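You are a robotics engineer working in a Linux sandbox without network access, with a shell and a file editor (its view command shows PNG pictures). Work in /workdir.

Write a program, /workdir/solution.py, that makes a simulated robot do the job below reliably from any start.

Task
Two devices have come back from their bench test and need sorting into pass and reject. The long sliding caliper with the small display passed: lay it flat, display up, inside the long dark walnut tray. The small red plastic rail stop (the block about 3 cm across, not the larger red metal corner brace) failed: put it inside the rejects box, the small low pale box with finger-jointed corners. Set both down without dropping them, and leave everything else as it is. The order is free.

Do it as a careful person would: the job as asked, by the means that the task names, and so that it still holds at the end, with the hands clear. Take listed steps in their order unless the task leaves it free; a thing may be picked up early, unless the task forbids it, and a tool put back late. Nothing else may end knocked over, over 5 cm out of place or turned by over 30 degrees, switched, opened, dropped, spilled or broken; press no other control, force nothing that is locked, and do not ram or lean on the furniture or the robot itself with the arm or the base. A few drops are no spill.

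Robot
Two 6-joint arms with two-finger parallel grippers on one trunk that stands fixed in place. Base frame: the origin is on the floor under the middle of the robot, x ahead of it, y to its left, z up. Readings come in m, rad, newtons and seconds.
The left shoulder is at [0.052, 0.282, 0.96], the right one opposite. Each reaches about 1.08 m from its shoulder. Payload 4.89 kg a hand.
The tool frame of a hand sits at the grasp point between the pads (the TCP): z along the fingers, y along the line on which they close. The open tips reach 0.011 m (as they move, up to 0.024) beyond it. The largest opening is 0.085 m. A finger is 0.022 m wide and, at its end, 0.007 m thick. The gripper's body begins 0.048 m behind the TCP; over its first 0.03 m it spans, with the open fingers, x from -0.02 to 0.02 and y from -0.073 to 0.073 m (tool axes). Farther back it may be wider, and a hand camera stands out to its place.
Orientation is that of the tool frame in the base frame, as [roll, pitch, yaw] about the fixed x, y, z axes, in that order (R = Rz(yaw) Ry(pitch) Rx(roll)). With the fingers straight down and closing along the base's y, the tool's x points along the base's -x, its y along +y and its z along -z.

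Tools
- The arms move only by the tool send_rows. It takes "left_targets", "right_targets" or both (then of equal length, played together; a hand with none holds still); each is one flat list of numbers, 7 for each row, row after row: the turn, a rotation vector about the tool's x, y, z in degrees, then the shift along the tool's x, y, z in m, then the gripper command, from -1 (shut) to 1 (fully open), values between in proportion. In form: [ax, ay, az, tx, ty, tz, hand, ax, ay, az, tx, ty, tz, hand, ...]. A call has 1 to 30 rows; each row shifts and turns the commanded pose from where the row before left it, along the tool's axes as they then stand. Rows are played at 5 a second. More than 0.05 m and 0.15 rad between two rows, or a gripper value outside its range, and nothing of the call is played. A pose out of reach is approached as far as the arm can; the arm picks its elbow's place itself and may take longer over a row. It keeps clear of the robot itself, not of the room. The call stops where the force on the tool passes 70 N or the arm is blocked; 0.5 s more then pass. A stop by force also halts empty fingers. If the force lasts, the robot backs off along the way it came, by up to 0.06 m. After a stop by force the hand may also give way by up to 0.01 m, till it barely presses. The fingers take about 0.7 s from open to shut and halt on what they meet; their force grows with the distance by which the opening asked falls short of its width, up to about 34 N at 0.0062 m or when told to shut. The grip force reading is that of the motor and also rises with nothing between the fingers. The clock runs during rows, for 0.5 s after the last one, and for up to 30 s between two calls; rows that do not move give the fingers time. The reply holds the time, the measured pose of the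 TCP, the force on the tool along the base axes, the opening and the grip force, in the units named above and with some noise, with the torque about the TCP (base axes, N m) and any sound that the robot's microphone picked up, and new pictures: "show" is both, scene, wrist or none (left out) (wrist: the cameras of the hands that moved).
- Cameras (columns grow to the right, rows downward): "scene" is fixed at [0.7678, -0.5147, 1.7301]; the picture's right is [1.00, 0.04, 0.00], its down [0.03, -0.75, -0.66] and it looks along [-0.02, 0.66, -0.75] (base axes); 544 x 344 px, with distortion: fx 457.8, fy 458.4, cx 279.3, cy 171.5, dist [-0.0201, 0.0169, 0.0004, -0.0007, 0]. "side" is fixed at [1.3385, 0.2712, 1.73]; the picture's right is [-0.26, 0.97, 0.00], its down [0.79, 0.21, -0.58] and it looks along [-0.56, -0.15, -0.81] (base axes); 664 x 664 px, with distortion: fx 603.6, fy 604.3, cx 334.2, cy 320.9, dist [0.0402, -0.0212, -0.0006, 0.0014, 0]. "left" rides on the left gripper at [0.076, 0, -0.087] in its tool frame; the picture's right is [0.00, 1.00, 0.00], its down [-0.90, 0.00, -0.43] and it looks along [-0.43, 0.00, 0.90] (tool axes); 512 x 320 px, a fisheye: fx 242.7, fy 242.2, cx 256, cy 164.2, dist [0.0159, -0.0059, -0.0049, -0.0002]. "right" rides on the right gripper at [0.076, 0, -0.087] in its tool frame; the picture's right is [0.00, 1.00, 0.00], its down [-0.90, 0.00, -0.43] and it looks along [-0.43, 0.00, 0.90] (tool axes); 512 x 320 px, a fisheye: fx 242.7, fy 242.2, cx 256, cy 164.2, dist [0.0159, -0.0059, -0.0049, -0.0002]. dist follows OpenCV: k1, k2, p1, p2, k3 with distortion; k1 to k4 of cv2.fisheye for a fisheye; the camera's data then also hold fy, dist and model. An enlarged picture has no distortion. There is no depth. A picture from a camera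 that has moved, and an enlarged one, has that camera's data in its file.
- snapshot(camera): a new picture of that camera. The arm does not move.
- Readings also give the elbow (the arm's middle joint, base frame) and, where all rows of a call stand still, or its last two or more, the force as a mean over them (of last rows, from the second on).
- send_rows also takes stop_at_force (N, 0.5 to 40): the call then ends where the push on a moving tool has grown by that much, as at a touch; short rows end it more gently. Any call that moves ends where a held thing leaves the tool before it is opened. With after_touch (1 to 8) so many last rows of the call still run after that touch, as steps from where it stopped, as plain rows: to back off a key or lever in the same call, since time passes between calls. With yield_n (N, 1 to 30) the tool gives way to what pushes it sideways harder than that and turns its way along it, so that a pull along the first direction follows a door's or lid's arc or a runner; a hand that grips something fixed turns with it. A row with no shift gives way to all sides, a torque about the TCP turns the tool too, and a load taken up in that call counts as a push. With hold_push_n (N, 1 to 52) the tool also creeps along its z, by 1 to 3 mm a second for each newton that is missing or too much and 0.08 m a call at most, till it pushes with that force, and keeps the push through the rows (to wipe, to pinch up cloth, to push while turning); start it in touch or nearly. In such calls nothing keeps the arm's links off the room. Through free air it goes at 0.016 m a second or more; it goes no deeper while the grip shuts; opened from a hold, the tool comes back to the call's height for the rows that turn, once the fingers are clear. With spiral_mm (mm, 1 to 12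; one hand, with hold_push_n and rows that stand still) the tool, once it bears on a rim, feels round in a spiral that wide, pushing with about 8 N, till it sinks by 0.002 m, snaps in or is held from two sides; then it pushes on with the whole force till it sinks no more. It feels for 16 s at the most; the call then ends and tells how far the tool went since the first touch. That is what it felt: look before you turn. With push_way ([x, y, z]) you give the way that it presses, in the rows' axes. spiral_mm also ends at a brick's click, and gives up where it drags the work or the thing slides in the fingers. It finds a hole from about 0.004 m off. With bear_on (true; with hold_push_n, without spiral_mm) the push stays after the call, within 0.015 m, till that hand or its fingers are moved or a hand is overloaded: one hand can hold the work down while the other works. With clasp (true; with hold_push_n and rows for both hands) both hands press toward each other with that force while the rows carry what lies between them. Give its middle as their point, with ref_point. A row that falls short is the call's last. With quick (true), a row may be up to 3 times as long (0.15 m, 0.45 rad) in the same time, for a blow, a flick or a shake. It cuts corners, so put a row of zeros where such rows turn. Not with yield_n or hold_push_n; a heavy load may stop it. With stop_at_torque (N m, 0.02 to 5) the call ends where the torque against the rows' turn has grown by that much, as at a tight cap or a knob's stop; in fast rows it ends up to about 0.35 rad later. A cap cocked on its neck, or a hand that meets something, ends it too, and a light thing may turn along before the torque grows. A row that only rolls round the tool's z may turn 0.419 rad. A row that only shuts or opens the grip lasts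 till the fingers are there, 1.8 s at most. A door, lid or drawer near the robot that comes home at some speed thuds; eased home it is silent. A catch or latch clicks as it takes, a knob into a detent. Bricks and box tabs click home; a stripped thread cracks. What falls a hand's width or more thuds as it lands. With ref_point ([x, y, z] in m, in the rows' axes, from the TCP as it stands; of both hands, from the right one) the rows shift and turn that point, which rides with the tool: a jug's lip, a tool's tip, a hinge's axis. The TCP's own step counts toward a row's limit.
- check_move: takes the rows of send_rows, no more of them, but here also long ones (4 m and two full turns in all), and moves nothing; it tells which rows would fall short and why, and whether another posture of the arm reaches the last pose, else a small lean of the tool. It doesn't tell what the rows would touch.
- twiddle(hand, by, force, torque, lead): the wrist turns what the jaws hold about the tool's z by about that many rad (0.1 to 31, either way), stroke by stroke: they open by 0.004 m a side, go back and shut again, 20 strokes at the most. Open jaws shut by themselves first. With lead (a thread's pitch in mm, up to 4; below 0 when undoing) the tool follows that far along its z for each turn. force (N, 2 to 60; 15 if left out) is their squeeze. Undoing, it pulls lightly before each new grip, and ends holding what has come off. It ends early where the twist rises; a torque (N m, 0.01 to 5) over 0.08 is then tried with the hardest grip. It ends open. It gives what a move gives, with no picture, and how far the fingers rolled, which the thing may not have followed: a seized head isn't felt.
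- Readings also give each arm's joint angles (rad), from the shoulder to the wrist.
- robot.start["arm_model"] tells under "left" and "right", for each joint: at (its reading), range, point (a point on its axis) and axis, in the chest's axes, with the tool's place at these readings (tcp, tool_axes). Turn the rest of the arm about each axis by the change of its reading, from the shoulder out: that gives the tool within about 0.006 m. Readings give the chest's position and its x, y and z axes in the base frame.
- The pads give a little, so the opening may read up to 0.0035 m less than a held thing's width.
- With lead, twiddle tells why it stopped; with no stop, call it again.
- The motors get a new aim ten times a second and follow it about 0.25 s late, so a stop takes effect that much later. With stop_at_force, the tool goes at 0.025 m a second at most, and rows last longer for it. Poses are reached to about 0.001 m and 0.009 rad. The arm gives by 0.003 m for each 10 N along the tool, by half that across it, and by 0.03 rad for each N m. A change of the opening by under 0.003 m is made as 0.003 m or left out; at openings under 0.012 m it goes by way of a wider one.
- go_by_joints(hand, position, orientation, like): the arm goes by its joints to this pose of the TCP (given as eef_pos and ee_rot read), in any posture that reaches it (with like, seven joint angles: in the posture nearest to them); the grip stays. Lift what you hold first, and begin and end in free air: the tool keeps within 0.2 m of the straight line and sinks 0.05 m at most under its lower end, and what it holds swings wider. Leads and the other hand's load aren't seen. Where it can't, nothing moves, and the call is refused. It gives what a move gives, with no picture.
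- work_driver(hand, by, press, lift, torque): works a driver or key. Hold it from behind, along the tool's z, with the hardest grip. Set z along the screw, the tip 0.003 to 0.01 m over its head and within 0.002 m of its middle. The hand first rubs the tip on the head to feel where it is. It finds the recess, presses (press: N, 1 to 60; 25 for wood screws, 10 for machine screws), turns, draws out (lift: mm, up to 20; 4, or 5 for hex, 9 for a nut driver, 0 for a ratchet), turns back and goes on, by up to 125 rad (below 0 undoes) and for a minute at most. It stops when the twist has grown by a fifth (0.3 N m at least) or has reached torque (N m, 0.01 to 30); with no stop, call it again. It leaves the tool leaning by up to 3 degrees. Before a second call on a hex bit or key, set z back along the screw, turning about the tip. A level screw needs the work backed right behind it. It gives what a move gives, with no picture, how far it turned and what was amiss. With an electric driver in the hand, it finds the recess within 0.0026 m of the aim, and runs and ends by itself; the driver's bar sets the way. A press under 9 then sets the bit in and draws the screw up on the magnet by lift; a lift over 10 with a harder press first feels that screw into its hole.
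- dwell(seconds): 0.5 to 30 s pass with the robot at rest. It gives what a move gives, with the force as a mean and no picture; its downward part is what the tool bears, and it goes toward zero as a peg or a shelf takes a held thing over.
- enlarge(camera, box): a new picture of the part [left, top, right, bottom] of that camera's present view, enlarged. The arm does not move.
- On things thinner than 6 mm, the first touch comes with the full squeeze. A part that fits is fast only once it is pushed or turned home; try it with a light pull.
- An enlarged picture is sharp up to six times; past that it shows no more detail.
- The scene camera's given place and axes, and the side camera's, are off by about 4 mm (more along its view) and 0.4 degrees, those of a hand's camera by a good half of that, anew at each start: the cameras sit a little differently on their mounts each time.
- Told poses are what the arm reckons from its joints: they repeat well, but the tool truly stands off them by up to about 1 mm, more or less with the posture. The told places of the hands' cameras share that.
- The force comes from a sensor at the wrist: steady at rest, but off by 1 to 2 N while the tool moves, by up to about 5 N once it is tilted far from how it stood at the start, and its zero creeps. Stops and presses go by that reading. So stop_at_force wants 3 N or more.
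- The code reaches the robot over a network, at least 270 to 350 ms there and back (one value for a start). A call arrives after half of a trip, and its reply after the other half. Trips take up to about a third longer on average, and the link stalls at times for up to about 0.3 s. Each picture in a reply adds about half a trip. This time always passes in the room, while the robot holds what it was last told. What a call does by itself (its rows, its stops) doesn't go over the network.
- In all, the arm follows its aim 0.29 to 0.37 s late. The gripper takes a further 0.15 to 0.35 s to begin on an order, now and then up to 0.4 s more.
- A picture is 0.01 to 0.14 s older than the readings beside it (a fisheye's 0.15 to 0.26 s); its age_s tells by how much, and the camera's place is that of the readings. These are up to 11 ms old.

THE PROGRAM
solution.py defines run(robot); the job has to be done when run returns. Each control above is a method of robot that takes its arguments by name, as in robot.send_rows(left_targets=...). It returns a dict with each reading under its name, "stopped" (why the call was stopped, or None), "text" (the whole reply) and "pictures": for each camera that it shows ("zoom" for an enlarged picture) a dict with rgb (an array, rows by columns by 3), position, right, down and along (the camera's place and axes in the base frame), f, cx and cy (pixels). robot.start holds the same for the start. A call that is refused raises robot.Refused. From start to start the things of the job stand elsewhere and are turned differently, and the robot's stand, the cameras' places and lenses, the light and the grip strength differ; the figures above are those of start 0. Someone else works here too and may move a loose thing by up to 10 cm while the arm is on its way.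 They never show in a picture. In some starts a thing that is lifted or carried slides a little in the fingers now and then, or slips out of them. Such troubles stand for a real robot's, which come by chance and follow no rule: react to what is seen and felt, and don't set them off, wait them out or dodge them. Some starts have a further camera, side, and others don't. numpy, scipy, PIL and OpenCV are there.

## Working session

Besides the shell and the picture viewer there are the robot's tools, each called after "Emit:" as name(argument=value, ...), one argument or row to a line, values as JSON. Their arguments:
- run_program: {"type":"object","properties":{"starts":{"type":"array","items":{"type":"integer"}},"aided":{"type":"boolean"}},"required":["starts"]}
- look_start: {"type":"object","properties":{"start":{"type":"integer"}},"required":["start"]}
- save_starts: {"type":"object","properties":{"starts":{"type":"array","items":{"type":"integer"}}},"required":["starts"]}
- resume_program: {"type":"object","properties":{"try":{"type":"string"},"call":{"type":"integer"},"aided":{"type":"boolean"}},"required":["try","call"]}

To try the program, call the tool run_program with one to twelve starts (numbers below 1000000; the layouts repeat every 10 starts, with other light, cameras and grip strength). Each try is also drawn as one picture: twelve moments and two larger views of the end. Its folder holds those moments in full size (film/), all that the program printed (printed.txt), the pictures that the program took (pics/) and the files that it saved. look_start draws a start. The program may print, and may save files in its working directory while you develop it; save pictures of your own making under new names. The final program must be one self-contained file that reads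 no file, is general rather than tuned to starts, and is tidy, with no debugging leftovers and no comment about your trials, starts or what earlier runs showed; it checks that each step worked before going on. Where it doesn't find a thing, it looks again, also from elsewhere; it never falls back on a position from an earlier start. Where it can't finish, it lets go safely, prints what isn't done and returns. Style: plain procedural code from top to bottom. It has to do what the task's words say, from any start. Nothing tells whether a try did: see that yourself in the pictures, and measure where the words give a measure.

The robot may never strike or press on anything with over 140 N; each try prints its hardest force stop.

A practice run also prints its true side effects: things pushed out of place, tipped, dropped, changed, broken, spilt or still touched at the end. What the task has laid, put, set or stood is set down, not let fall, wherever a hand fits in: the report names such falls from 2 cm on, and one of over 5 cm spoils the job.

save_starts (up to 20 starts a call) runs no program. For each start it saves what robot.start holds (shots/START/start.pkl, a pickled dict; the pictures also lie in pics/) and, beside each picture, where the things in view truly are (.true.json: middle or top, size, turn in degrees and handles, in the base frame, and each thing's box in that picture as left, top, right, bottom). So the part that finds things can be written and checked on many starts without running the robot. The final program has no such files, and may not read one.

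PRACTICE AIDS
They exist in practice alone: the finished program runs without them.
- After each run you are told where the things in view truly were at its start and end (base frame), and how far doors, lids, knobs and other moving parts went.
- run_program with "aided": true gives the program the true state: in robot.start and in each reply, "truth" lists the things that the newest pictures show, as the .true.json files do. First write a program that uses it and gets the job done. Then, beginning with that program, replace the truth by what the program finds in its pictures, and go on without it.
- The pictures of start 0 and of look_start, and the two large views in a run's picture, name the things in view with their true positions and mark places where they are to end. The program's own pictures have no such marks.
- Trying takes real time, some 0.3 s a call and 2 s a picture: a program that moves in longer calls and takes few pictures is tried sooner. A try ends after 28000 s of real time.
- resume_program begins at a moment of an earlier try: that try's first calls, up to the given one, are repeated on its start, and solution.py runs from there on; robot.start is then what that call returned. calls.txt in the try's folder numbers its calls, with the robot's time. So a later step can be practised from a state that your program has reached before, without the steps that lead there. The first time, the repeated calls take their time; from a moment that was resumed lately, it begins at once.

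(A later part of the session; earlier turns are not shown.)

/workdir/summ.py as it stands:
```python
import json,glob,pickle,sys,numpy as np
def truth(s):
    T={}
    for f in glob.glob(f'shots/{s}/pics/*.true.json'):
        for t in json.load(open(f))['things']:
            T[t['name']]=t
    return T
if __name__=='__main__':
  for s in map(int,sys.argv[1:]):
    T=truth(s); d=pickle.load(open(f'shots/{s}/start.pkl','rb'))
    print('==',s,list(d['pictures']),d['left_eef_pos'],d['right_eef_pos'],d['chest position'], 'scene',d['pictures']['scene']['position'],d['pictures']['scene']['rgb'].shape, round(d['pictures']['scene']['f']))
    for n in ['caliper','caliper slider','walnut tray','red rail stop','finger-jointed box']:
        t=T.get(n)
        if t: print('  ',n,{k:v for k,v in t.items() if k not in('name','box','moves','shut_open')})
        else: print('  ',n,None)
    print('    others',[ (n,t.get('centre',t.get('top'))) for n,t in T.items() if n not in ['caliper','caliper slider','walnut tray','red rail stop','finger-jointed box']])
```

View /workdir/v/scene.png

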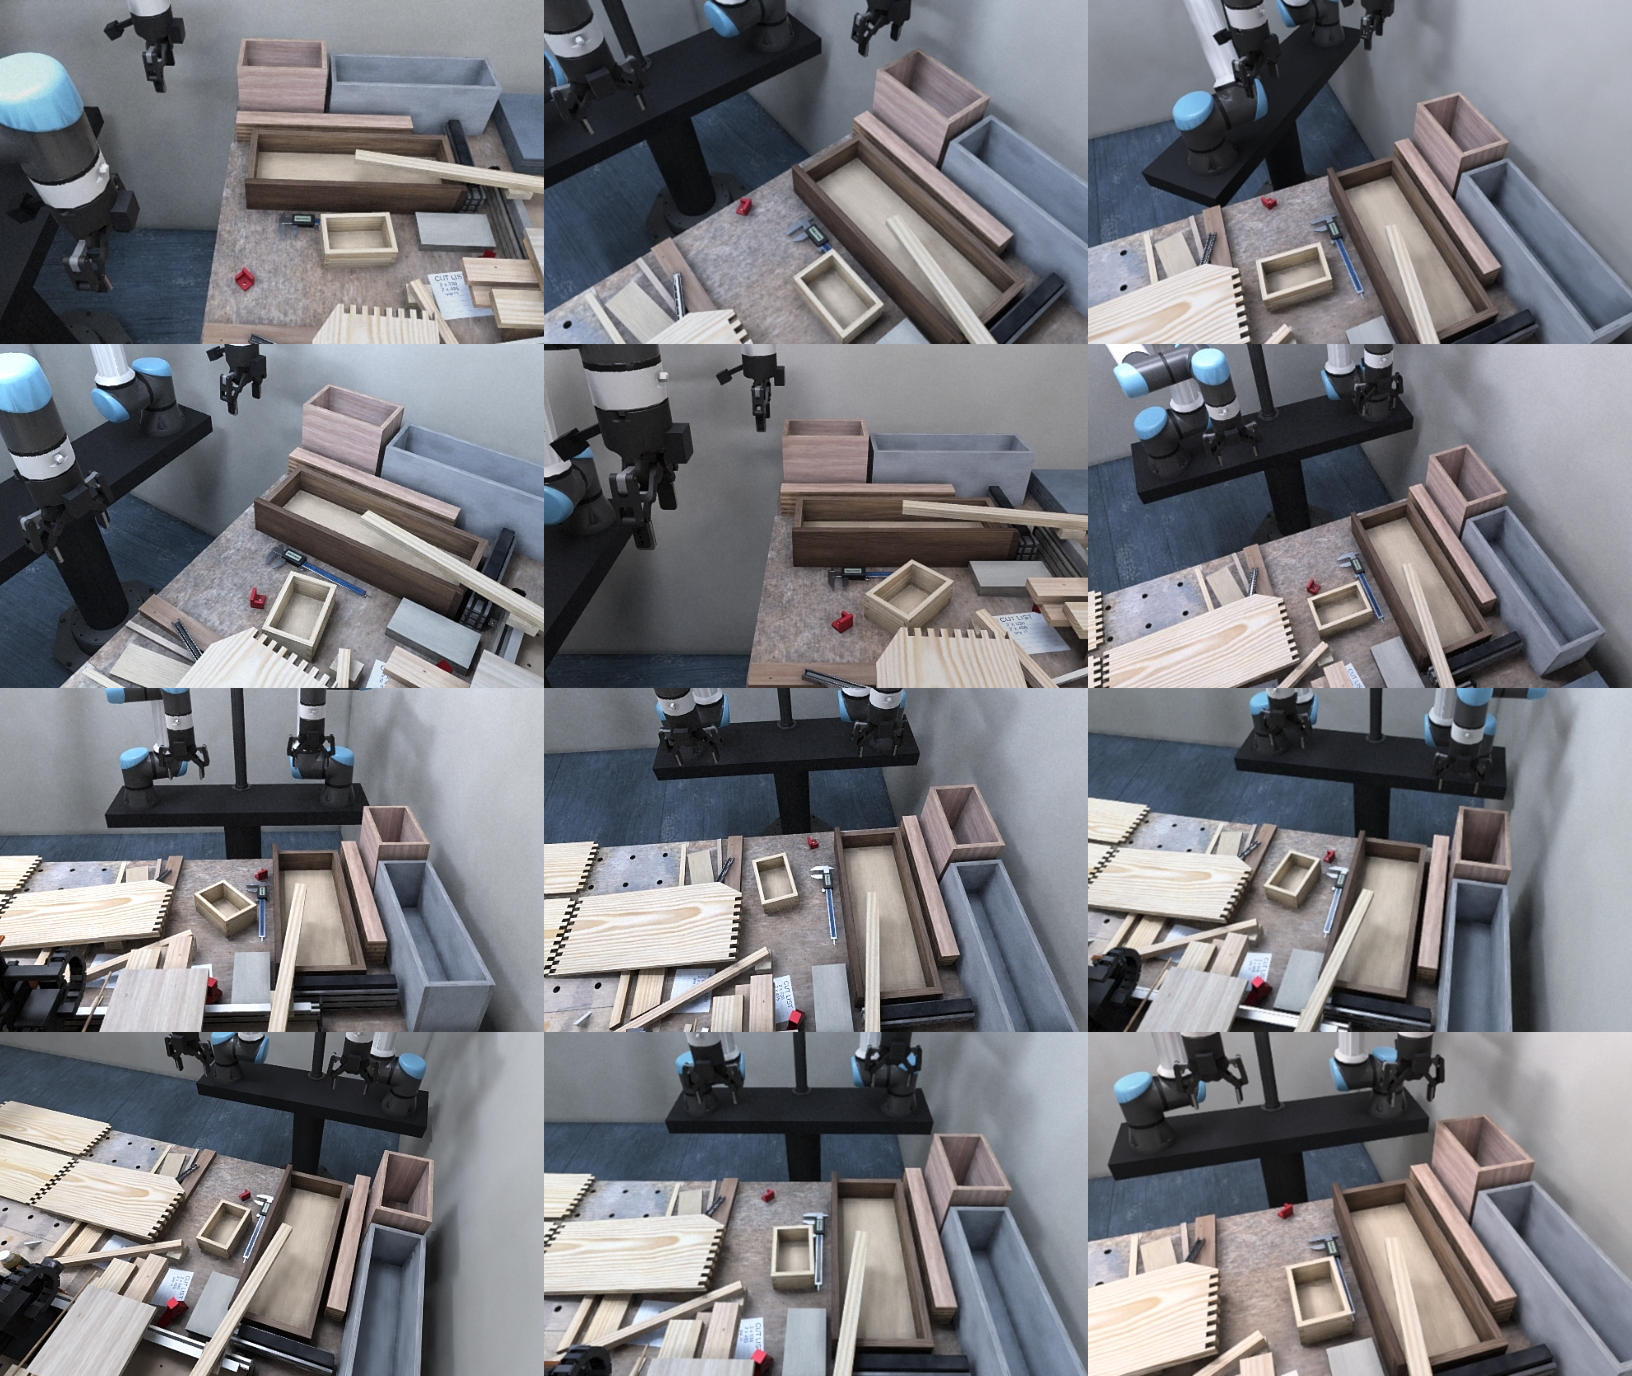

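View /workdir/v/side.png

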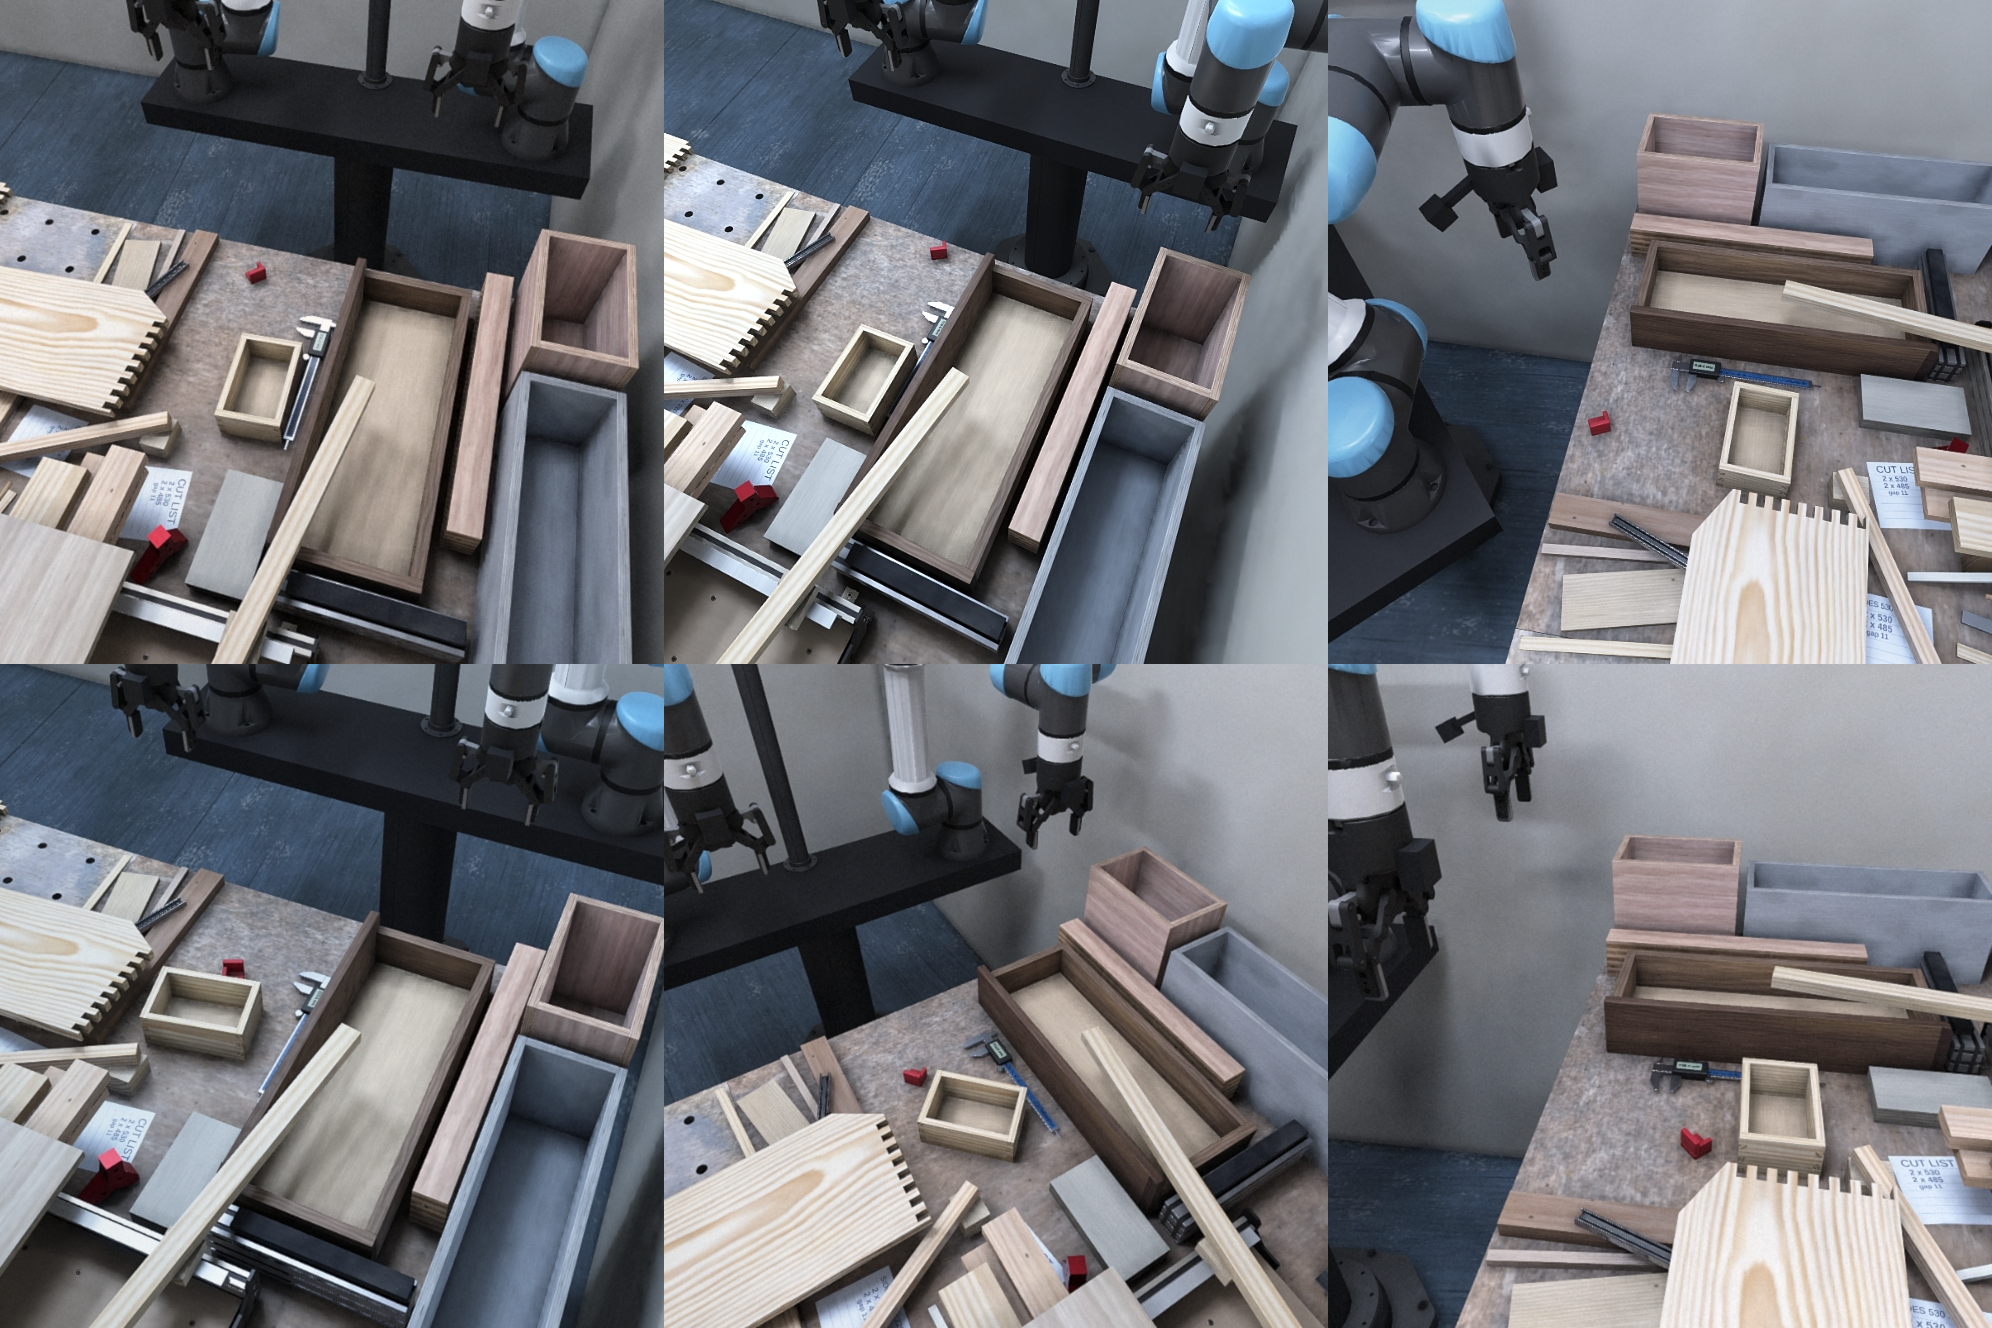

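```bash
cd /workdir; python3 summ.py $(seq 13 19) | grep -v others | grep -E "==|red|box"; cat > base_explore.py <<'E'
import numpy as np, cv2, pickle
from scipy.spatial.transform import Rotation as Rot
S={}
def pose(r,h): return np.array(r[h+'_eef_pos']), Rot.from_euler('xyz',r[h+'_ee_rot']).as_matrix()
def down(yaw): return Rot.from_euler('z',yaw).as_matrix()@np.diag([-1.,1,-1])
def rows_to(p0,R0,p1,R1,g,step=0.04,turn=0.13):
    rv=Rot.from_matrix(R0.T@R1).as_rotvec()
    n=max(1,int(np.ceil(max(np.linalg.norm(p1-p0)/step,np.linalg.norm(rv)/turn))))
    out=[];R=R0
    for i in range(n):
        out.append(list(np.degrees(rv/n))+list(R.T@((p1-p0)/n))+[g]); R=R@Rot.from_rotvec(rv/n).as_matrix()
    return out
def move(robot,h,p1,R1,g=1,**kw):
    p0,R0=pose(S['r'],h); rows=rows_to(p0,R0,np.array(p1,float),R1,g,kw.pop('step',0.04))
    for i in range(0,len(rows),30):
        S['r']=robot.send_rows(**{h+'_targets':[float(x) for r in rows[i:i+30] for x in r]},**kw)
    p,R=pose(S['r'],h)
    print('move',h,np.round(p1,3),'err',np.round(p-p1,4),round(np.linalg.norm(Rot.from_matrix(R.T@R1).as_rotvec()),4),S['r']['stopped'],S['r']['t'])
    return S['r']
def save(name,pic):
    pickle.dump(pic,open(name+'.pkl','wb')); cv2.imwrite(name+'.png',pic['rgb'][:,:,::-1])
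E
cat base_explore.py > solution.py; cat >> solution.py <<'E'
def run(robot):
    S['r']=robot.start
    print(robot.start.keys()); print(robot.start['truth'])
    r=move(robot,'left',[0.62,0.12,1.15],down(0))
    r=move(robot,'left',[0.80,0.09,1.06],down(0),show='both')
    print(r['text']); print(r.keys())
    save('a_left',r['pictures']['left'])
    z=robot.enlarge(camera='left',box=[156,60,356,260]); print(z['text']); print({k:(v if k!='rgb' else v.shape) for k,v in z['pictures']['zoom'].items()}); save('a_zoom',z['pictures']['zoom'])
    r=move(robot,'left',[0.86,0.06,1.03],down(0),g=-1,show='both')
    save('b_left',r['pictures']['left'])
    z=robot.enlarge(camera='left',box=[186,40,386,240]); save('b_zoom',z['pictures']['zoom'])
    r=move(robot,'left',[0.72,-0.02,1.0],down(0),g=1,show='both')
    save('c_left',r['pictures']['left'])
    z=robot.enlarge(camera='left',box=[156,60,356,260]); save('c_zoom',z['pictures']['zoom'])
    # gripper silhouettes
    for yaw in (0,-np.pi/2):
      for g in (1,0,-0.4,-1):
        move(robot,'left',[0.70,0.0,1.10],down(yaw),g=g)
        r=robot.send_rows(left_targets=[0,0,0,0,0,0,g]*4,show='wrist')
        print(g,r['left_opening'],r['left_grip_force'])
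        save(f'w_{yaw:.0f}_{g}',r['pictures']['left'])
        c=robot.start['pictures']['scene']
        d=np.array([0.70,0.0,1.18])-c['position']; u=c['cx']+c['f']*(d@c['right'])/(d@c['along']); v=c['cy']+c['f']*(d@c['down'])/(d@c['along'])
        z=robot.enlarge(camera='scene',box=[int(u-80),max(0,int(v-80)),int(u+80),int(v+80)]); pic=z['pictures']['zoom']; pic['pose']=pose(r,'left'); save(f'g_{yaw:.0f}_{g}',pic)
E
```

```text
== 13 ['scene', 'right', 'left', 'side'] [0.4918, 0.2689, 1.1627] [0.5243, -0.1985, 1.149] [0.0, -0.0, 0.9598] scene [ 0.612  -0.5066  1.6739] (344, 544, 3) 458
   red rail stop {'centre': [0.796, -0.04, 0.875], 'size': [0.032, 0.028, 0.03], 'yaw': 114.0, 'tilt': 0, 'foot_top_z': [0.86, 0.89]}
   finger-jointed box {'top': [0.896, -0.035, 0.865], 'size': [0.124, 0.074], 'yaw': -79.0}
== 14 ['scene', 'right', 'left', 'side'] [0.5285, 0.2808, 1.1254] [0.538, -0.1575, 1.178] [0.0001, 0.0002, 0.96] scene [1.3709 0.4053 1.6321] (344, 544, 3) 310
   red rail stop {'centre': [0.766, -0.049, 0.875], 'size': [0.032, 0.028, 0.03], 'yaw': -140.0, 'tilt': 0, 'foot_top_z': [0.86, 0.89]}
   finger-jointed box {'top': [0.897, -0.006, 0.865], 'size': [0.124, 0.074], 'yaw': 46.0}
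== 15 ['scene', 'right', 'left', 'side'] [0.6072, 0.2922, 1.1343] [0.5196, -0.2097, 1.1788] [-0.0, -0.0, 0.9599] scene [ 1.3008 -0.1682  1.7523] (344, 544, 3) 458
   red rail stop {'centre': [0.817, -0.093, 0.875], 'size': [0.032, 0.028, 0.03], 'yaw': 133.0, 'tilt': 0, 'foot_top_z': [0.86, 0.89]}
   finger-jointed box {'top': [0.92, -0.05, 0.865], 'size': [0.124, 0.074], 'yaw': 90.0}
== 16 ['scene', 'right', 'left', 'side'] [0.5325, 0.3007, 1.1837] [0.4594, -0.1187, 1.1811] [0.0002, 0.0001, 0.96] scene [ 0.854  -0.8527  1.8173] (344, 544, 3) 458
   red rail stop {'centre': [0.705, 0.096, 0.875], 'size': [0.032, 0.028, 0.03], 'yaw': -60.0, 'tilt': 0, 'foot_top_z': [0.86, 0.89]}
   finger-jointed box {'top': [0.884, 0.001, 0.865], 'size': [0.124, 0.074], 'yaw': -141.0}
== 17 ['scene', 'right', 'left', 'side'] [0.524, 0.3213, 1.1795] [0.5387, -0.1544, 1.128] [-0.0001, 0.0, 0.9599] scene [1.4637 0.1676 1.6223] (344, 544, 3) 355
   red rail stop {'centre': [0.652, 0.067, 0.875], 'size': [0.032, 0.028, 0.03], 'yaw': -164.0, 'tilt': 0, 'foot_top_z': [0.86, 0.89]}
   finger-jointed box {'centre': [0.8, -0.052, 0.89], 'size': [0.15, 0.1, 0.06], 'yaw': 12.0, 'tilt': 0, 'foot_top_z': [0.86, 0.92]}
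== 18 ['scene', 'right', 'left', 'side'] [0.5175, 0.2165, 1.1902] [0.4474, -0.1557, 1.2009] [0.0, 0.0001, 0.9599] scene [1.3166 0.4103 1.6816] (344, 544, 3) 291
   red rail stop {'centre': [0.708, -0.007, 0.875], 'size': [0.032, 0.028, 0.03], 'yaw': -16.0, 'tilt': 0, 'foot_top_z': [0.86, 0.89]}
   finger-jointed box {'top': [0.828, -0.08, 0.865], 'size': [0.124, 0.074], 'yaw': 168.0}
== 19 ['scene', 'right', 'left', 'side'] [0.5763, 0.2174, 1.101] [0.5213, -0.2051, 1.1281] [-0.0, -0.0, 0.9598] scene [ 0.908  -0.6171  1.6205] (344, 544, 3) 458
   red rail stop {'centre': [0.814, -0.035, 0.875], 'size': [0.032, 0.028, 0.03], 'yaw': -38.0, 'tilt': 0, 'foot_top_z': [0.86, 0.89]}
   finger-jointed box {'top': [0.964, -0.035, 0.865], 'size': [0.124, 0.074], 'yaw': 174.0}
```

Emit:
run_program(
  starts=[0],
  aided=true,
)

```text
start 0: the program ran to its end; ended at 47 s after 31 calls; force stops 0; side effects: none; picture: runs/002_start0/film.png
truly, at the start (base frame, m): caliper middle [0.858, 0.088, 0.863], turned 0.0 degrees; walnut tray middle [0.908, 0.232, 0.909], turned 0.0 degrees; red rail stop middle [0.676, -0.057, 0.875], turned -45.0 degrees; finger-jointed box top [0.91, 0.038, 0.865], turned -176.0 degrees; thin lath middle [0.714, -0.222, 0.866], turned 5.0 degrees; small plywood box middle [0.735, 0.475, 0.96], turned 0.0 degrees; spruce slat middle [0.752, -0.27, 0.865], turned 13.0 degrees; inner runner rail middle [0.795, -0.22, 0.89], slid to 0.0 (shut 0.0, open 0.14); drawer runner middle [0.796, -0.22, 0.89], turned -21.0 degrees; stained rail middle [0.802, -0.178, 0.871], turned 0.0 degrees; tapered strip middle [0.758, -0.33, 0.869], turned 6.0 degrees; caliper slider middle [0.796, 0.098, 0.868], slid to 0.016 (shut 0.0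, open 0.135); plywood beam middle [0.845, 0.372, 0.897], turned 0.0 degrees
truly, at the end (base frame, m): caliper middle [0.858, 0.088, 0.863], turned 0.0 degrees; walnut tray middle [0.908, 0.232, 0.909], turned 0.0 degrees; red rail stop middle [0.676, -0.057, 0.875], turned -45.0 degrees; finger-jointed box top [0.91, 0.038, 0.865], turned -176.0 degrees; caliper slider middle [0.796, 0.098, 0.868], slid to 0.016 (shut 0.0, open 0.135); finger-jointed box middle [0.91, 0.038, 0.89], turned -176.0 degrees; stained rail middle [0.802, -0.178, 0.871], turned 0.0 degrees; inner runner rail middle [0.795, -0.22, 0.89], slid to 0.0 (shut 0.0, open 0.14); drawer runner middle [0.796, -0.22, 0.89], turned -21.0 degrees; thin lath middle [0.714, -0.222, 0.866], turned 5.0 degrees; spruce slat middle [0.752, -0.27, 0.865], turned 13.0 degrees; chunky block middle [1.025, -0.085, 0.878], turned 0.0 degrees; tapered strip middle [0.758, -0.33, 0.869], turned 6.0 degrees; plywood beam middle [0.845, 0.372, 0.897], turned 0.0 degrees
truly, parts that move: inner runner rail slides from 0 (shut) to 140 (open) mm: 0 at the start, 0 to 0 on the way, 0 at the end; caliper slider slides from 0 (shut) to 135 (open) mm: 16 at the start, 16 to 16 on the way, 16 at the end
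: 0.0, 'tilt': 0, 'foot_top_z': [0.86, 0.935]}]
move left [0.62 0.12 1.15] err [-0.0005  0.0007  0.0008] 0.0007 None 2.7
move left [0.8  0.09 1.06] err [ 0.0002 -0.0002 -0.0008] 0.0021 None 5.1
t: 5.1
left_eef_pos: [0.8002, 0.0898, 1.0592]
left_ee_rot: [-3.142, -0.002, -3.141]
left_ft_force: [-0.2, 0.3, 0.1]
left_torque: [-0.04, -0.03, -0.01]
left_opening: 0.085
left_grip_force: 0.0
left_joint angles: [0.253, 0.82, 0.0, 0.618, 1.436, 1.571, 0.253]
left_elbow: [0.359, 0.335, 1.2499]
right_eef_pos: [0.5255, -0.1942, 1.1867]
right_ee_rot: [-3.142, -0.002, -3.14]
right_ft_force: [0.2, -0.3, 0.1]
right_torque: [0.02, 0.01, -0.01]
right_opening: 0.085
right_grip_force: 0.1
right_joint angles: [0.188, 0.024, 0.0, 1.433, 1.456, 1.569, 0.188]
right_elbow: [0.0691, -0.4109, 1.3851]
left joints allow a turn about the tool's z of: [3.316, -2.793]
chest position: [-0.0, -0.0, 0.9601]
chest axes: [[1.0, -0.0001, 0.0], [0.0001, 1.0, 0.0], [0.0, 0.0, 1.0]]
dict_keys(['stopped', 'text', 't', 'left_eef_pos', 'left_ee_rot', 'left_ft_force', 'left_torque', 'left_opening', 'left_grip_force', 'left_joint angles', 'left_elbow', 'right_eef_pos', 'right_ee_rot', 'right_ft_force', 'right_torque', 'right_opening', 'right_grip_force', 'right_joint angles', 'right_elbow', "left joints allow a turn about the tool's z of", 'chest position', 'chest axes', 'truth', 'pictures'])
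2.26 times; it has an f, cx and cy of its own
{'position': array([0.7253, 0.0902, 1.1473]), 'right': array([ 3.e-04,  1.e+00, -8.e-04]), 'down': array([9.021e-01, 1.000e-04, 4.317e-01]), 'along': array([ 4.317e-01, -9.000e-04, -9.021e-01]), 'f': 549.5, 'cx': 255.8, 'cy': 268.0, 'age_s': 0.222, 'rgb': (512, 512, 3)}
move left [0.86 0.06 1.03] err [-0.0108  0.0055  0.0044] 0.0051 None 7.3
move left [ 0.72 -0.02  1.  ] err [-0.0005 -0.0002  0.    ] 0.0026 None 10.9
move left [0.7 0.  1.1] err [ 0.0004  0.0001 -0.0003] 0.0064 None 13.2
1 0.085 0.0
move left [0.7 0.  1.1] err [-0.0006 -0.      0.0002] 0.003 None 17.5
0 0.0425 0.0
move left [0.7 0.  1.1] err [0.0004 0.0002 0.0002] 0.003 None 21.8
-0.4 0.0257 0.0
move left [0.7 0.  1.1] err [0.0004 0.0002 0.0002] 0.003 None 25.9
-1 0.0 24.0
move left [0.7 0.  1.1] err [-0.0006  0.     -0.0003] 0.0058 None 31.8
1 0.085 0.1
move left [0.7 0.  1.1] err [ 0.0007  0.     -0.0002] 0.0046 None 35.9
0 0.0425 0.1
move left [0.7 0.  1.1] err [-0.0004 -0.0001 -0.0002] 0.0046 None 40.1
-0.4 0.0257 0.0
move left [0.7 0.  1.1] err [ 0.0007 -0.      0.001 ] 0.0058 None 44.3
-1 0.0 27.6
```

```bash
cd /workdir; ls runs/002_start0 runs/002_start0/* | head -80; cat runs/002_start0/calls.txt | cut -c1-200 | head -12
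```

```text
runs/002_start0/a_left.pkl
runs/002_start0/a_left.png
runs/002_start0/a_zoom.pkl
runs/002_start0/a_zoom.png
runs/002_start0/b_left.pkl
runs/002_start0/b_left.png
runs/002_start0/b_zoom.pkl
runs/002_start0/b_zoom.png
runs/002_start0/c_left.pkl
runs/002_start0/c_left.png
runs/002_start0/c_zoom.pkl
runs/002_start0/c_zoom.png
runs/002_start0/calls.txt
runs/002_start0/film.png
runs/002_start0/g_-2_-0.4.pkl
runs/002_start0/g_-2_-0.4.png
runs/002_start0/g_-2_-1.pkl
runs/002_start0/g_-2_-1.png
runs/002_start0/g_-2_0.pkl
runs/002_start0/g_-2_0.png
runs/002_start0/g_-2_1.pkl
runs/002_start0/g_-2_1.png
runs/002_start0/g_0_-0.4.pkl
runs/002_start0/g_0_-0.4.png
runs/002_start0/g_0_-1.pkl
runs/002_start0/g_0_-1.png
runs/002_start0/g_0_0.pkl
runs/002_start0/g_0_0.png
runs/002_start0/g_0_1.pkl
runs/002_start0/g_0_1.png
runs/002_start0/printed.txt
runs/002_start0/solution.py
runs/002_start0/w_-2_-0.4.pkl
runs/002_start0/w_-2_-0.4.png
runs/002_start0/w_-2_-1.pkl
runs/002_start0/w_-2_-1.png
runs/002_start0/w_-2_0.pkl
runs/002_start0/w_-2_0.png
runs/002_start0/w_-2_1.pkl
runs/002_start0/w_-2_1.png
runs/002_start0/w_0_-0.4.pkl
runs/002_start0/w_0_-0.4.png
runs/002_start0/w_0_-1.pkl
runs/002_start0/w_0_-1.png
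runs/002_start0/w_0_0.pkl
runs/002_start0/w_0_0.png
runs/002_start0/w_0_1.pkl
runs/002_start0/w_0_1.png

runs/002_start0:
a_left.pkl
a_left.png
a_zoom.pkl
a_zoom.png
b_left.pkl
b_left.png
b_zoom.pkl
b_zoom.png
c_left.pkl
c_left.png
c_zoom.pkl
c_zoom.png
calls.txt
film
film.png
g_-2_-0.4.pkl
g_-2_-0.4.png
g_-2_-1.pkl
g_-2_-1.png
g_-2_0.pkl
g_-2_0.png
g_-2_1.pkl
g_-2_1.png
g_0_-0.4.pkl
g_0_-0.4.png
g_0_-1.pkl
g_0_-1.png
g_0_0.pkl
g_0_0.png
g_0_1.pkl
1 2.7 s send_rows
2 5.1 s send_rows
3 5.7 s enlarge
4 7.3 s send_rows
5 8.0 s enlarge
6 10.9 s send_rows
7 11.5 s enlarge
8 13.2 s send_rows
9 15.0 s send_rows
10 15.5 s enlarge
11 17.5 s send_rows
12 19.3 s send_rows
```

```bash
cd /workdir; cat > mont.py <<'E'
import cv2,numpy as np,sys
def mont(ims,cols,w=None,h=None):
    w=w or max(i.shape[1] for i in ims); h=h or max(i.shape[0] for i in ims)
    out=[]
    for i in ims:
        if i.ndim==2: i=cv2.cvtColor(i,cv2.COLOR_GRAY2BGR)
        s=min(w/i.shape[1],h/i.shape[0]); j=cv2.resize(i,None,fx=s,fy=s,interpolation=cv2.INTER_AREA if s<1 else cv2.INTER_CUBIC)[:h,:w]
        o=np.zeros((h,w,3),np.uint8); o[:j.shape[0],:j.shape[1]]=j; out.append(o)
    while len(out)%cols: out.append(np.zeros_like(out[0]))
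    return np.vstack([np.hstack(out[i:i+cols]) for i in range(0,len(out),cols)])
if __name__=='__main__':
    cv2.imwrite(sys.argv[1],mont([cv2.imread(f) for f in sys.argv[5:]],int(sys.argv[2]),int(sys.argv[3]),int(sys.argv[4])))
E
R=runs/002_start0; python3 mont.py v/m.png 3 512 512 $R/{a,b,c}_left.png $R/{a,b,c}_zoom.png; python3 mont.py v/g.png 4 400 400 $R/g_0_{1,0,-0.4,-1}.png $R/g_-2_{1,0,-0.4,-1}.png
```

```text
(no output)
```

View /workdir/v/m.png

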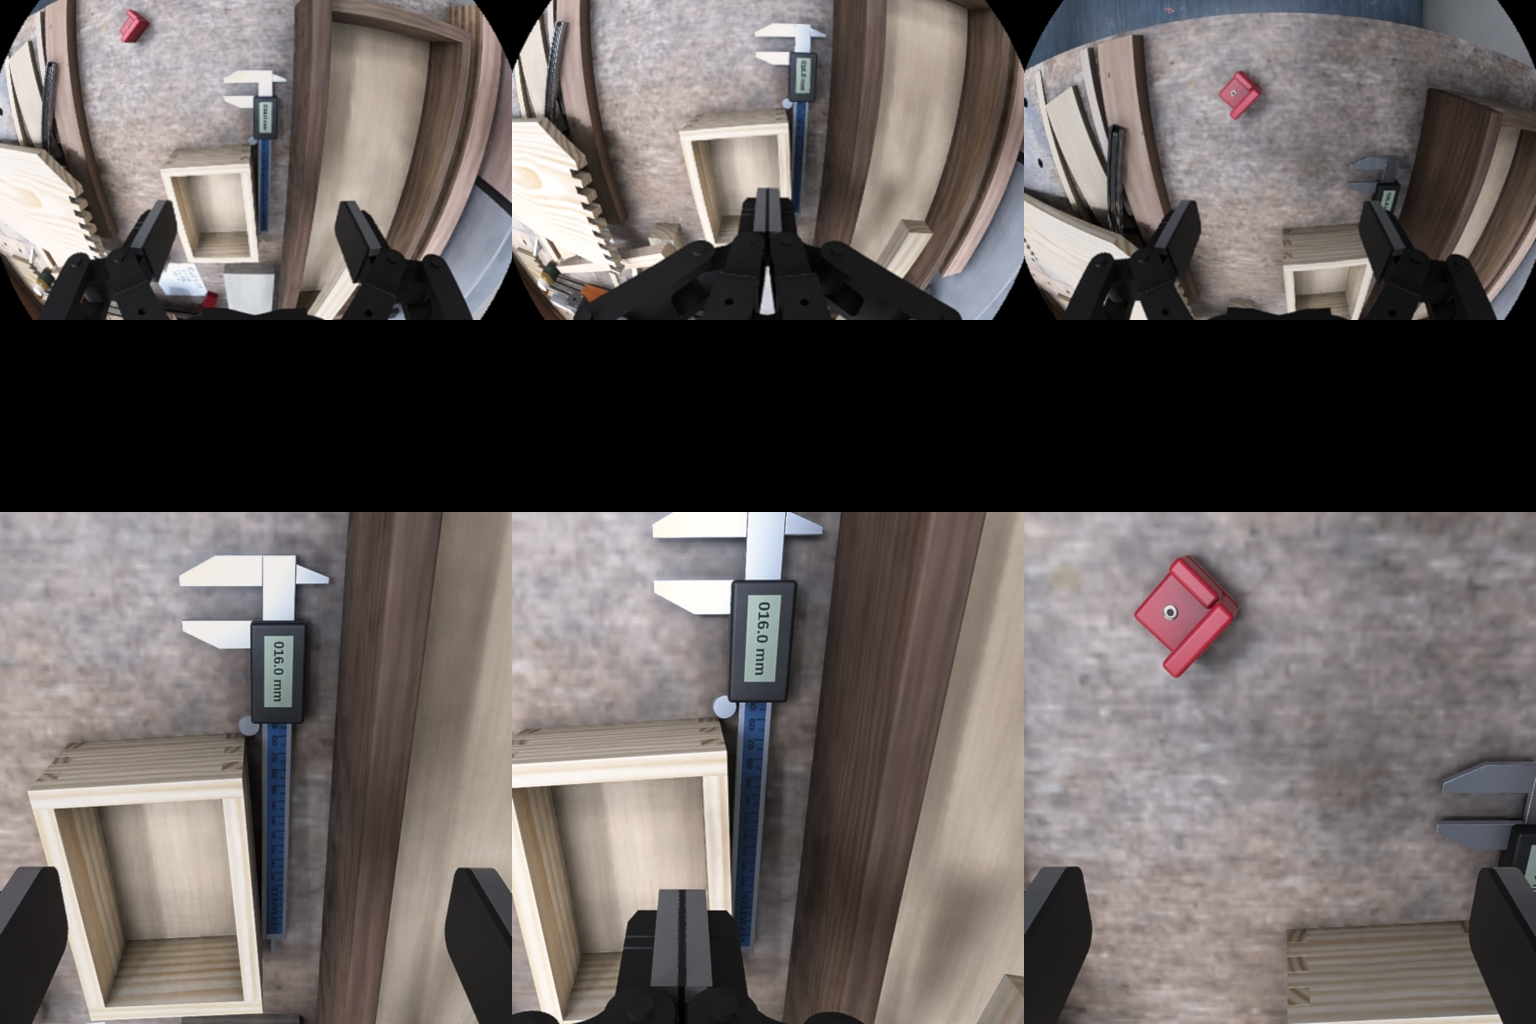

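View /workdir/v/g.png

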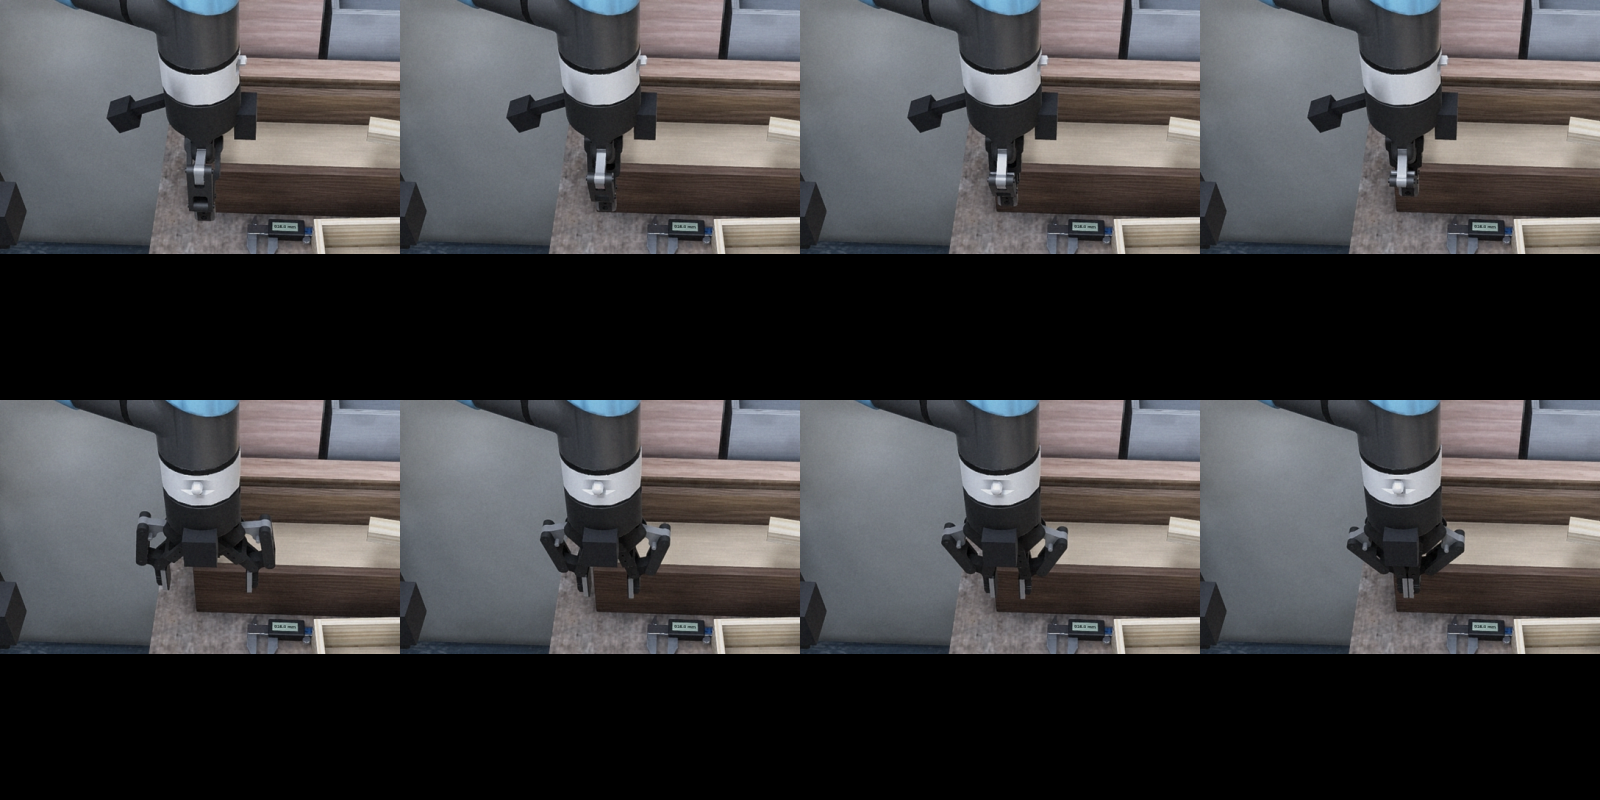

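```bash
cd /workdir; cat base_explore.py > solution.py; cat >> solution.py <<'E'
def lean(yaw,ax,deg): return Rot.from_rotvec(np.radians(deg)*np.array(ax,float)).as_matrix()@down(np.radians(yaw))
def pix(c,P):
    d=np.array(P)-c['position']; x,y,z=d@c['right'],d@c['down'],d@c['along']
    if c.get('model')=='fisheye':
        r=np.hypot(x,y); t=np.arctan2(r,z); return c['cx']+c['f']*t*x/r,c['cy']+c['f']*t*y/r
    return c['cx']+c['f']*x/z,c['cy']+c['f']*y/z
def zoom(robot,cam,c,P,h,name,r):
    u,v=pix(c,P); H,W=c['rgb'].shape[:2]
    z=robot.enlarge(camera=cam,box=[int(max(0,u-h)),int(max(0,v-h)),int(min(W,u+h)),int(min(H,v+h))]); pic=z['pictures']['zoom']; pic['pose']=pose(r,'left'); save(name,pic)
def run(robot):
    S['r']=robot.start
    k=0
    def shot(p,R,look=None,h=60):
        nonlocal k
        move(robot,'left',p,R)
        r=robot.send_rows(left_targets=[0,0,0,0,0,0,1],show='wrist')
        pic=r['pictures']['left']; pic['pose']=pose(r,'left'); pic['q']=r['left_joint angles']; save(f'v{k:02d}',pic)
        if look is not None: zoom(robot,'left',pic,look,h,f'z{k:02d}',r)
        k+=1
    C=[0.80,0.098,0.87]; P=[0.676,-0.057,0.875]
    shot([0.70,0.22,1.15],lean(0,[0,1,0],0))
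    shot([0.78,0.22,1.15],lean(0,[0,1,0],0))
    shot([0.78,0.12,1.13],lean(0,[0,1,0],0))
    shot([0.76,0.02,1.13],lean(0,[0,1,0],0))
    shot([0.72,-0.04,1.13],lean(0,[0,1,0],0))
    shot([0.76,0.02,1.10],lean(90,[0,1,0],0))
    shot([0.80,0.10,1.0],lean(90,[0,1,0],0),C,70)
    shot([0.76,0.0,0.94],lean(90,[1,0,0],30),C,70)
    shot([0.68,-0.04,0.97],lean(90,[0,1,0],0),P,45)
    shot([0.66,-0.05,0.96],lean(0,[0,1,0],0),P,45)
    shot([0.60,-0.05,0.91],lean(0,[0,1,0],-45),P,45)
    shot([0.68,0.07,0.93],lean(0,[0,1,0],-35),C,60)
    shot([0.66,0.03,1.02],lean(-45,[0,1,0],0),P,45)
    shot([0.68,0.02,0.98],lean(-90,[1,0,0],-10),P,45)
    shot([0.74,0.05,1.08],lean(-90,[0,1,0],0))
    shot([0.80,0.06,1.03],lean(-90,[0,1,0],0),C,70)
    shot([0.78,0.2,1.10],lean(-90,[0,1,0],0))
    shot([0.78,0.25,1.10],lean(0,[0,1,0],-25))
    shot([0.90,0.2,1.14],lean(0,[0,1,0],-30))
    for yaw in (0,90):
      for g in (1,0.5,-0.1,-0.8):
        move(robot,'left',[0.72,0.05,1.03],lean(yaw,[0,1,0],0),g=g)
        r=robot.send_rows(left_targets=[0,0,0,0,0,0,g]*3,show='wrist')
        pic=r['pictures']['left']; pic['pose']=pose(r,'left'); save(f'w_{yaw}_{g}',pic)
        zoom(robot,'scene',robot.start['pictures']['scene'],[0.72,0.05,1.09],65,f'g_{yaw}_{g}',r)
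        zoom(robot,'side',robot.start['pictures']['side'],[0.72,0.05,1.09],85,f'h_{yaw}_{g}',r)
E
```

```text
(no output)
```

Emit:
run_program(
  starts=[4],
)

```text
start 4: the program ran to its end; ended at 113 s after 79 calls; force stops 0; side effects: none; picture: runs/003_start4/film.png
truly, at the start (base frame, m): caliper middle [0.858, 0.088, 0.863], turned 0.0 degrees; walnut tray middle [0.908, 0.232, 0.909], turned 0.0 degrees; red rail stop middle [0.766, -0.049, 0.875], turned -140.0 degrees; finger-jointed box top [0.897, -0.006, 0.865], turned 46.0 degrees; small plywood box middle [0.735, 0.475, 0.96], turned 0.0 degrees; plywood beam middle [0.845, 0.372, 0.897], turned 0.0 degrees; thin lath middle [0.714, -0.222, 0.866], turned 5.0 degrees; spruce slat middle [0.752, -0.27, 0.865], turned 13.0 degrees; inner runner rail middle [0.795, -0.22, 0.89], slid to 0.0 (shut 0.0, open 0.14); drawer runner middle [0.796, -0.22, 0.89], turned -21.0 degrees; caliper slider middle [0.796, 0.098, 0.868], slid to 0.016 (shut 0.0, open 0.135); stained rail middle [0.802, -0.178, 0.871], turned 0.0 degrees; tapered strip middle [0.758, -0.33, 0.869], turned 6.0 degrees
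truly, at the end (base frame, m): caliper middle [0.858, 0.088, 0.863], turned 0.0 degrees; walnut tray middle [0.908, 0.232, 0.909], turned 0.0 degrees; red rail stop middle [0.766, -0.049, 0.875], turned -140.0 degrees; finger-jointed box top [0.897, -0.006, 0.865], turned 46.0 degrees; caliper slider middle [0.796, 0.098, 0.868], slid to 0.016 (shut 0.0, open 0.135); finger-jointed box middle [0.897, -0.006, 0.89], turned 46.0 degrees; stained rail middle [0.802, -0.178, 0.871], turned 0.0 degrees; inner runner rail middle [0.795, -0.22, 0.89], slid to 0.0 (shut 0.0, open 0.14); drawer runner middle [0.796, -0.22, 0.89], turned -21.0 degrees; thin lath middle [0.714, -0.222, 0.866], turned 5.0 degrees; spruce slat middle [0.752, -0.27, 0.865], turned 13.0 degrees; chunky block middle [1.025, -0.085, 0.878], turned 0.0 degrees; plywood beam middle [0.845, 0.372, 0.897], turned 0.0 degrees; tapered strip middle [0.758, -0.33, 0.869], turned 6.0 degrees; small plywood box middle [0.735, 0.475, 0.96], turned 0.0 degrees; poplar block middle [1.13, 0.077, 0.874], turned 0.0 degrees
truly, parts that move: inner runner rail slides from 0 (shut) to 140 (open) mm: 0 at the start, 0 to 0 on the way, 0 at the end; caliper slider slides from 0 (shut) to 135 (open) mm: 16 at the start, 16 to 16 on the way, 16 at the end
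move left [0.7  0.22 1.15] err [-0.0003 -0.0003 -0.0006] 0.0026 None 1.9
move left [0.78 0.22 1.15] err [-0.0002  0.0006  0.0004] 0.0021 None 4.9
move left [0.78 0.12 1.13] err [ 0.0004 -0.0008  0.0004] 0.0016 None 7.9
move left [0.76 0.02 1.13] err [-0.0002  0.0002  0.0007] 0.0026 None 10.9
move left [ 0.72 -0.04  1.13] err [ 0.     -0.0003 -0.0002] 0.0042 None 13.8
move left [0.76 0.02 1.1 ] err [ 0.0002  0.0002 -0.0005] 0.0041 None 18.9
move left [0.8 0.1 1. ] err [0.0007 0.0007 0.0006] 0.0018 None 22.3
move left [0.76 0.   0.94] err [-0.001  -0.0002 -0.0004] 0.002 None 26.4
move left [ 0.68 -0.04  0.97] err [0.0001 0.001  0.0003] 0.0036 None 30.3
move left [ 0.66 -0.05  0.96] err [ 0.0003 -0.0003  0.    ] 0.0039 None 35.8
move left [ 0.6  -0.05  0.91] err [-0.0003 -0.0005 -0.0002] 0.0046 None 40.1
move left [0.68 0.07 0.93] err [-0.0003 -0.0002  0.001 ] 0.01 None 43.9
move left [0.66 0.03 1.02] err [-0.0006  0.0004 -0.0013] 0.008 None 48.4
move left [0.68 0.02 0.98] err [0.0003 0.0001 0.0001] 0.0065 None 52.7
move left [0.74 0.05 1.08] err [-0.0003 -0.0003 -0.0003] 0.0027 None 56.4
move left [0.8  0.06 1.03] err [ 0.0003 -0.0001  0.0008] 0.0016 None 59.2
move left [0.78 0.2  1.1 ] err [-0.0003 -0.0002 -0.0002] 0.0043 None 62.9
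move left [0.78 0.25 1.1 ] err [ 0.0005 -0.0003  0.0006] 0.0037 None 68.0
move left [0.9  0.2  1.14] err [-0.0003  0.0002 -0.0003] 0.0058 None 71.2
move left [0.72 0.05 1.03] err [ 0.0008  0.0007 -0.0011] 0.0107 None 75.0
move left [0.72 0.05 1.03] err [ 0.0001  0.     -0.0003] 0.0023 None 79.7
move left [0.72 0.05 1.03] err [ 0.0001 -0.0001 -0.0003] 0.0068 None 84.4
move left [0.72 0.05 1.03] err [ 0.0002 -0.0001  0.0007] 0.0078 None 89.2
move left [0.72 0.05 1.03] err [ 0.      0.0001 -0.0006] 0.0085 None 95.6
move left [0.72 0.05 1.03] err [-0.0001  0.0001 -0.0005] 0.0076 None 100.3
move left [0.72 0.05 1.03] err [-0.0003  0.0001  0.0004] 0.0036 None 105.0
move left [0.72 0.05 1.03] err [-0.0002  0.     -0.0001] 0.0054 None 109.8
```

```bash
cd /workdir; R=runs/003_start4; python3 mont.py v/m.png 4 448 280 $R/v{00,01,02,03,04,05,06,07,08,09,10,11,14,15,16,17,18}.png;  python3 mont.py v/g.png 4 450 450 $R/z{06,07,11,15}.png $R/g_0_-0.1.png $R/g_90_0.5.png $R/g_90_-0.1.png $R/h_0_-0.1.png
```

```text
(no output)
```

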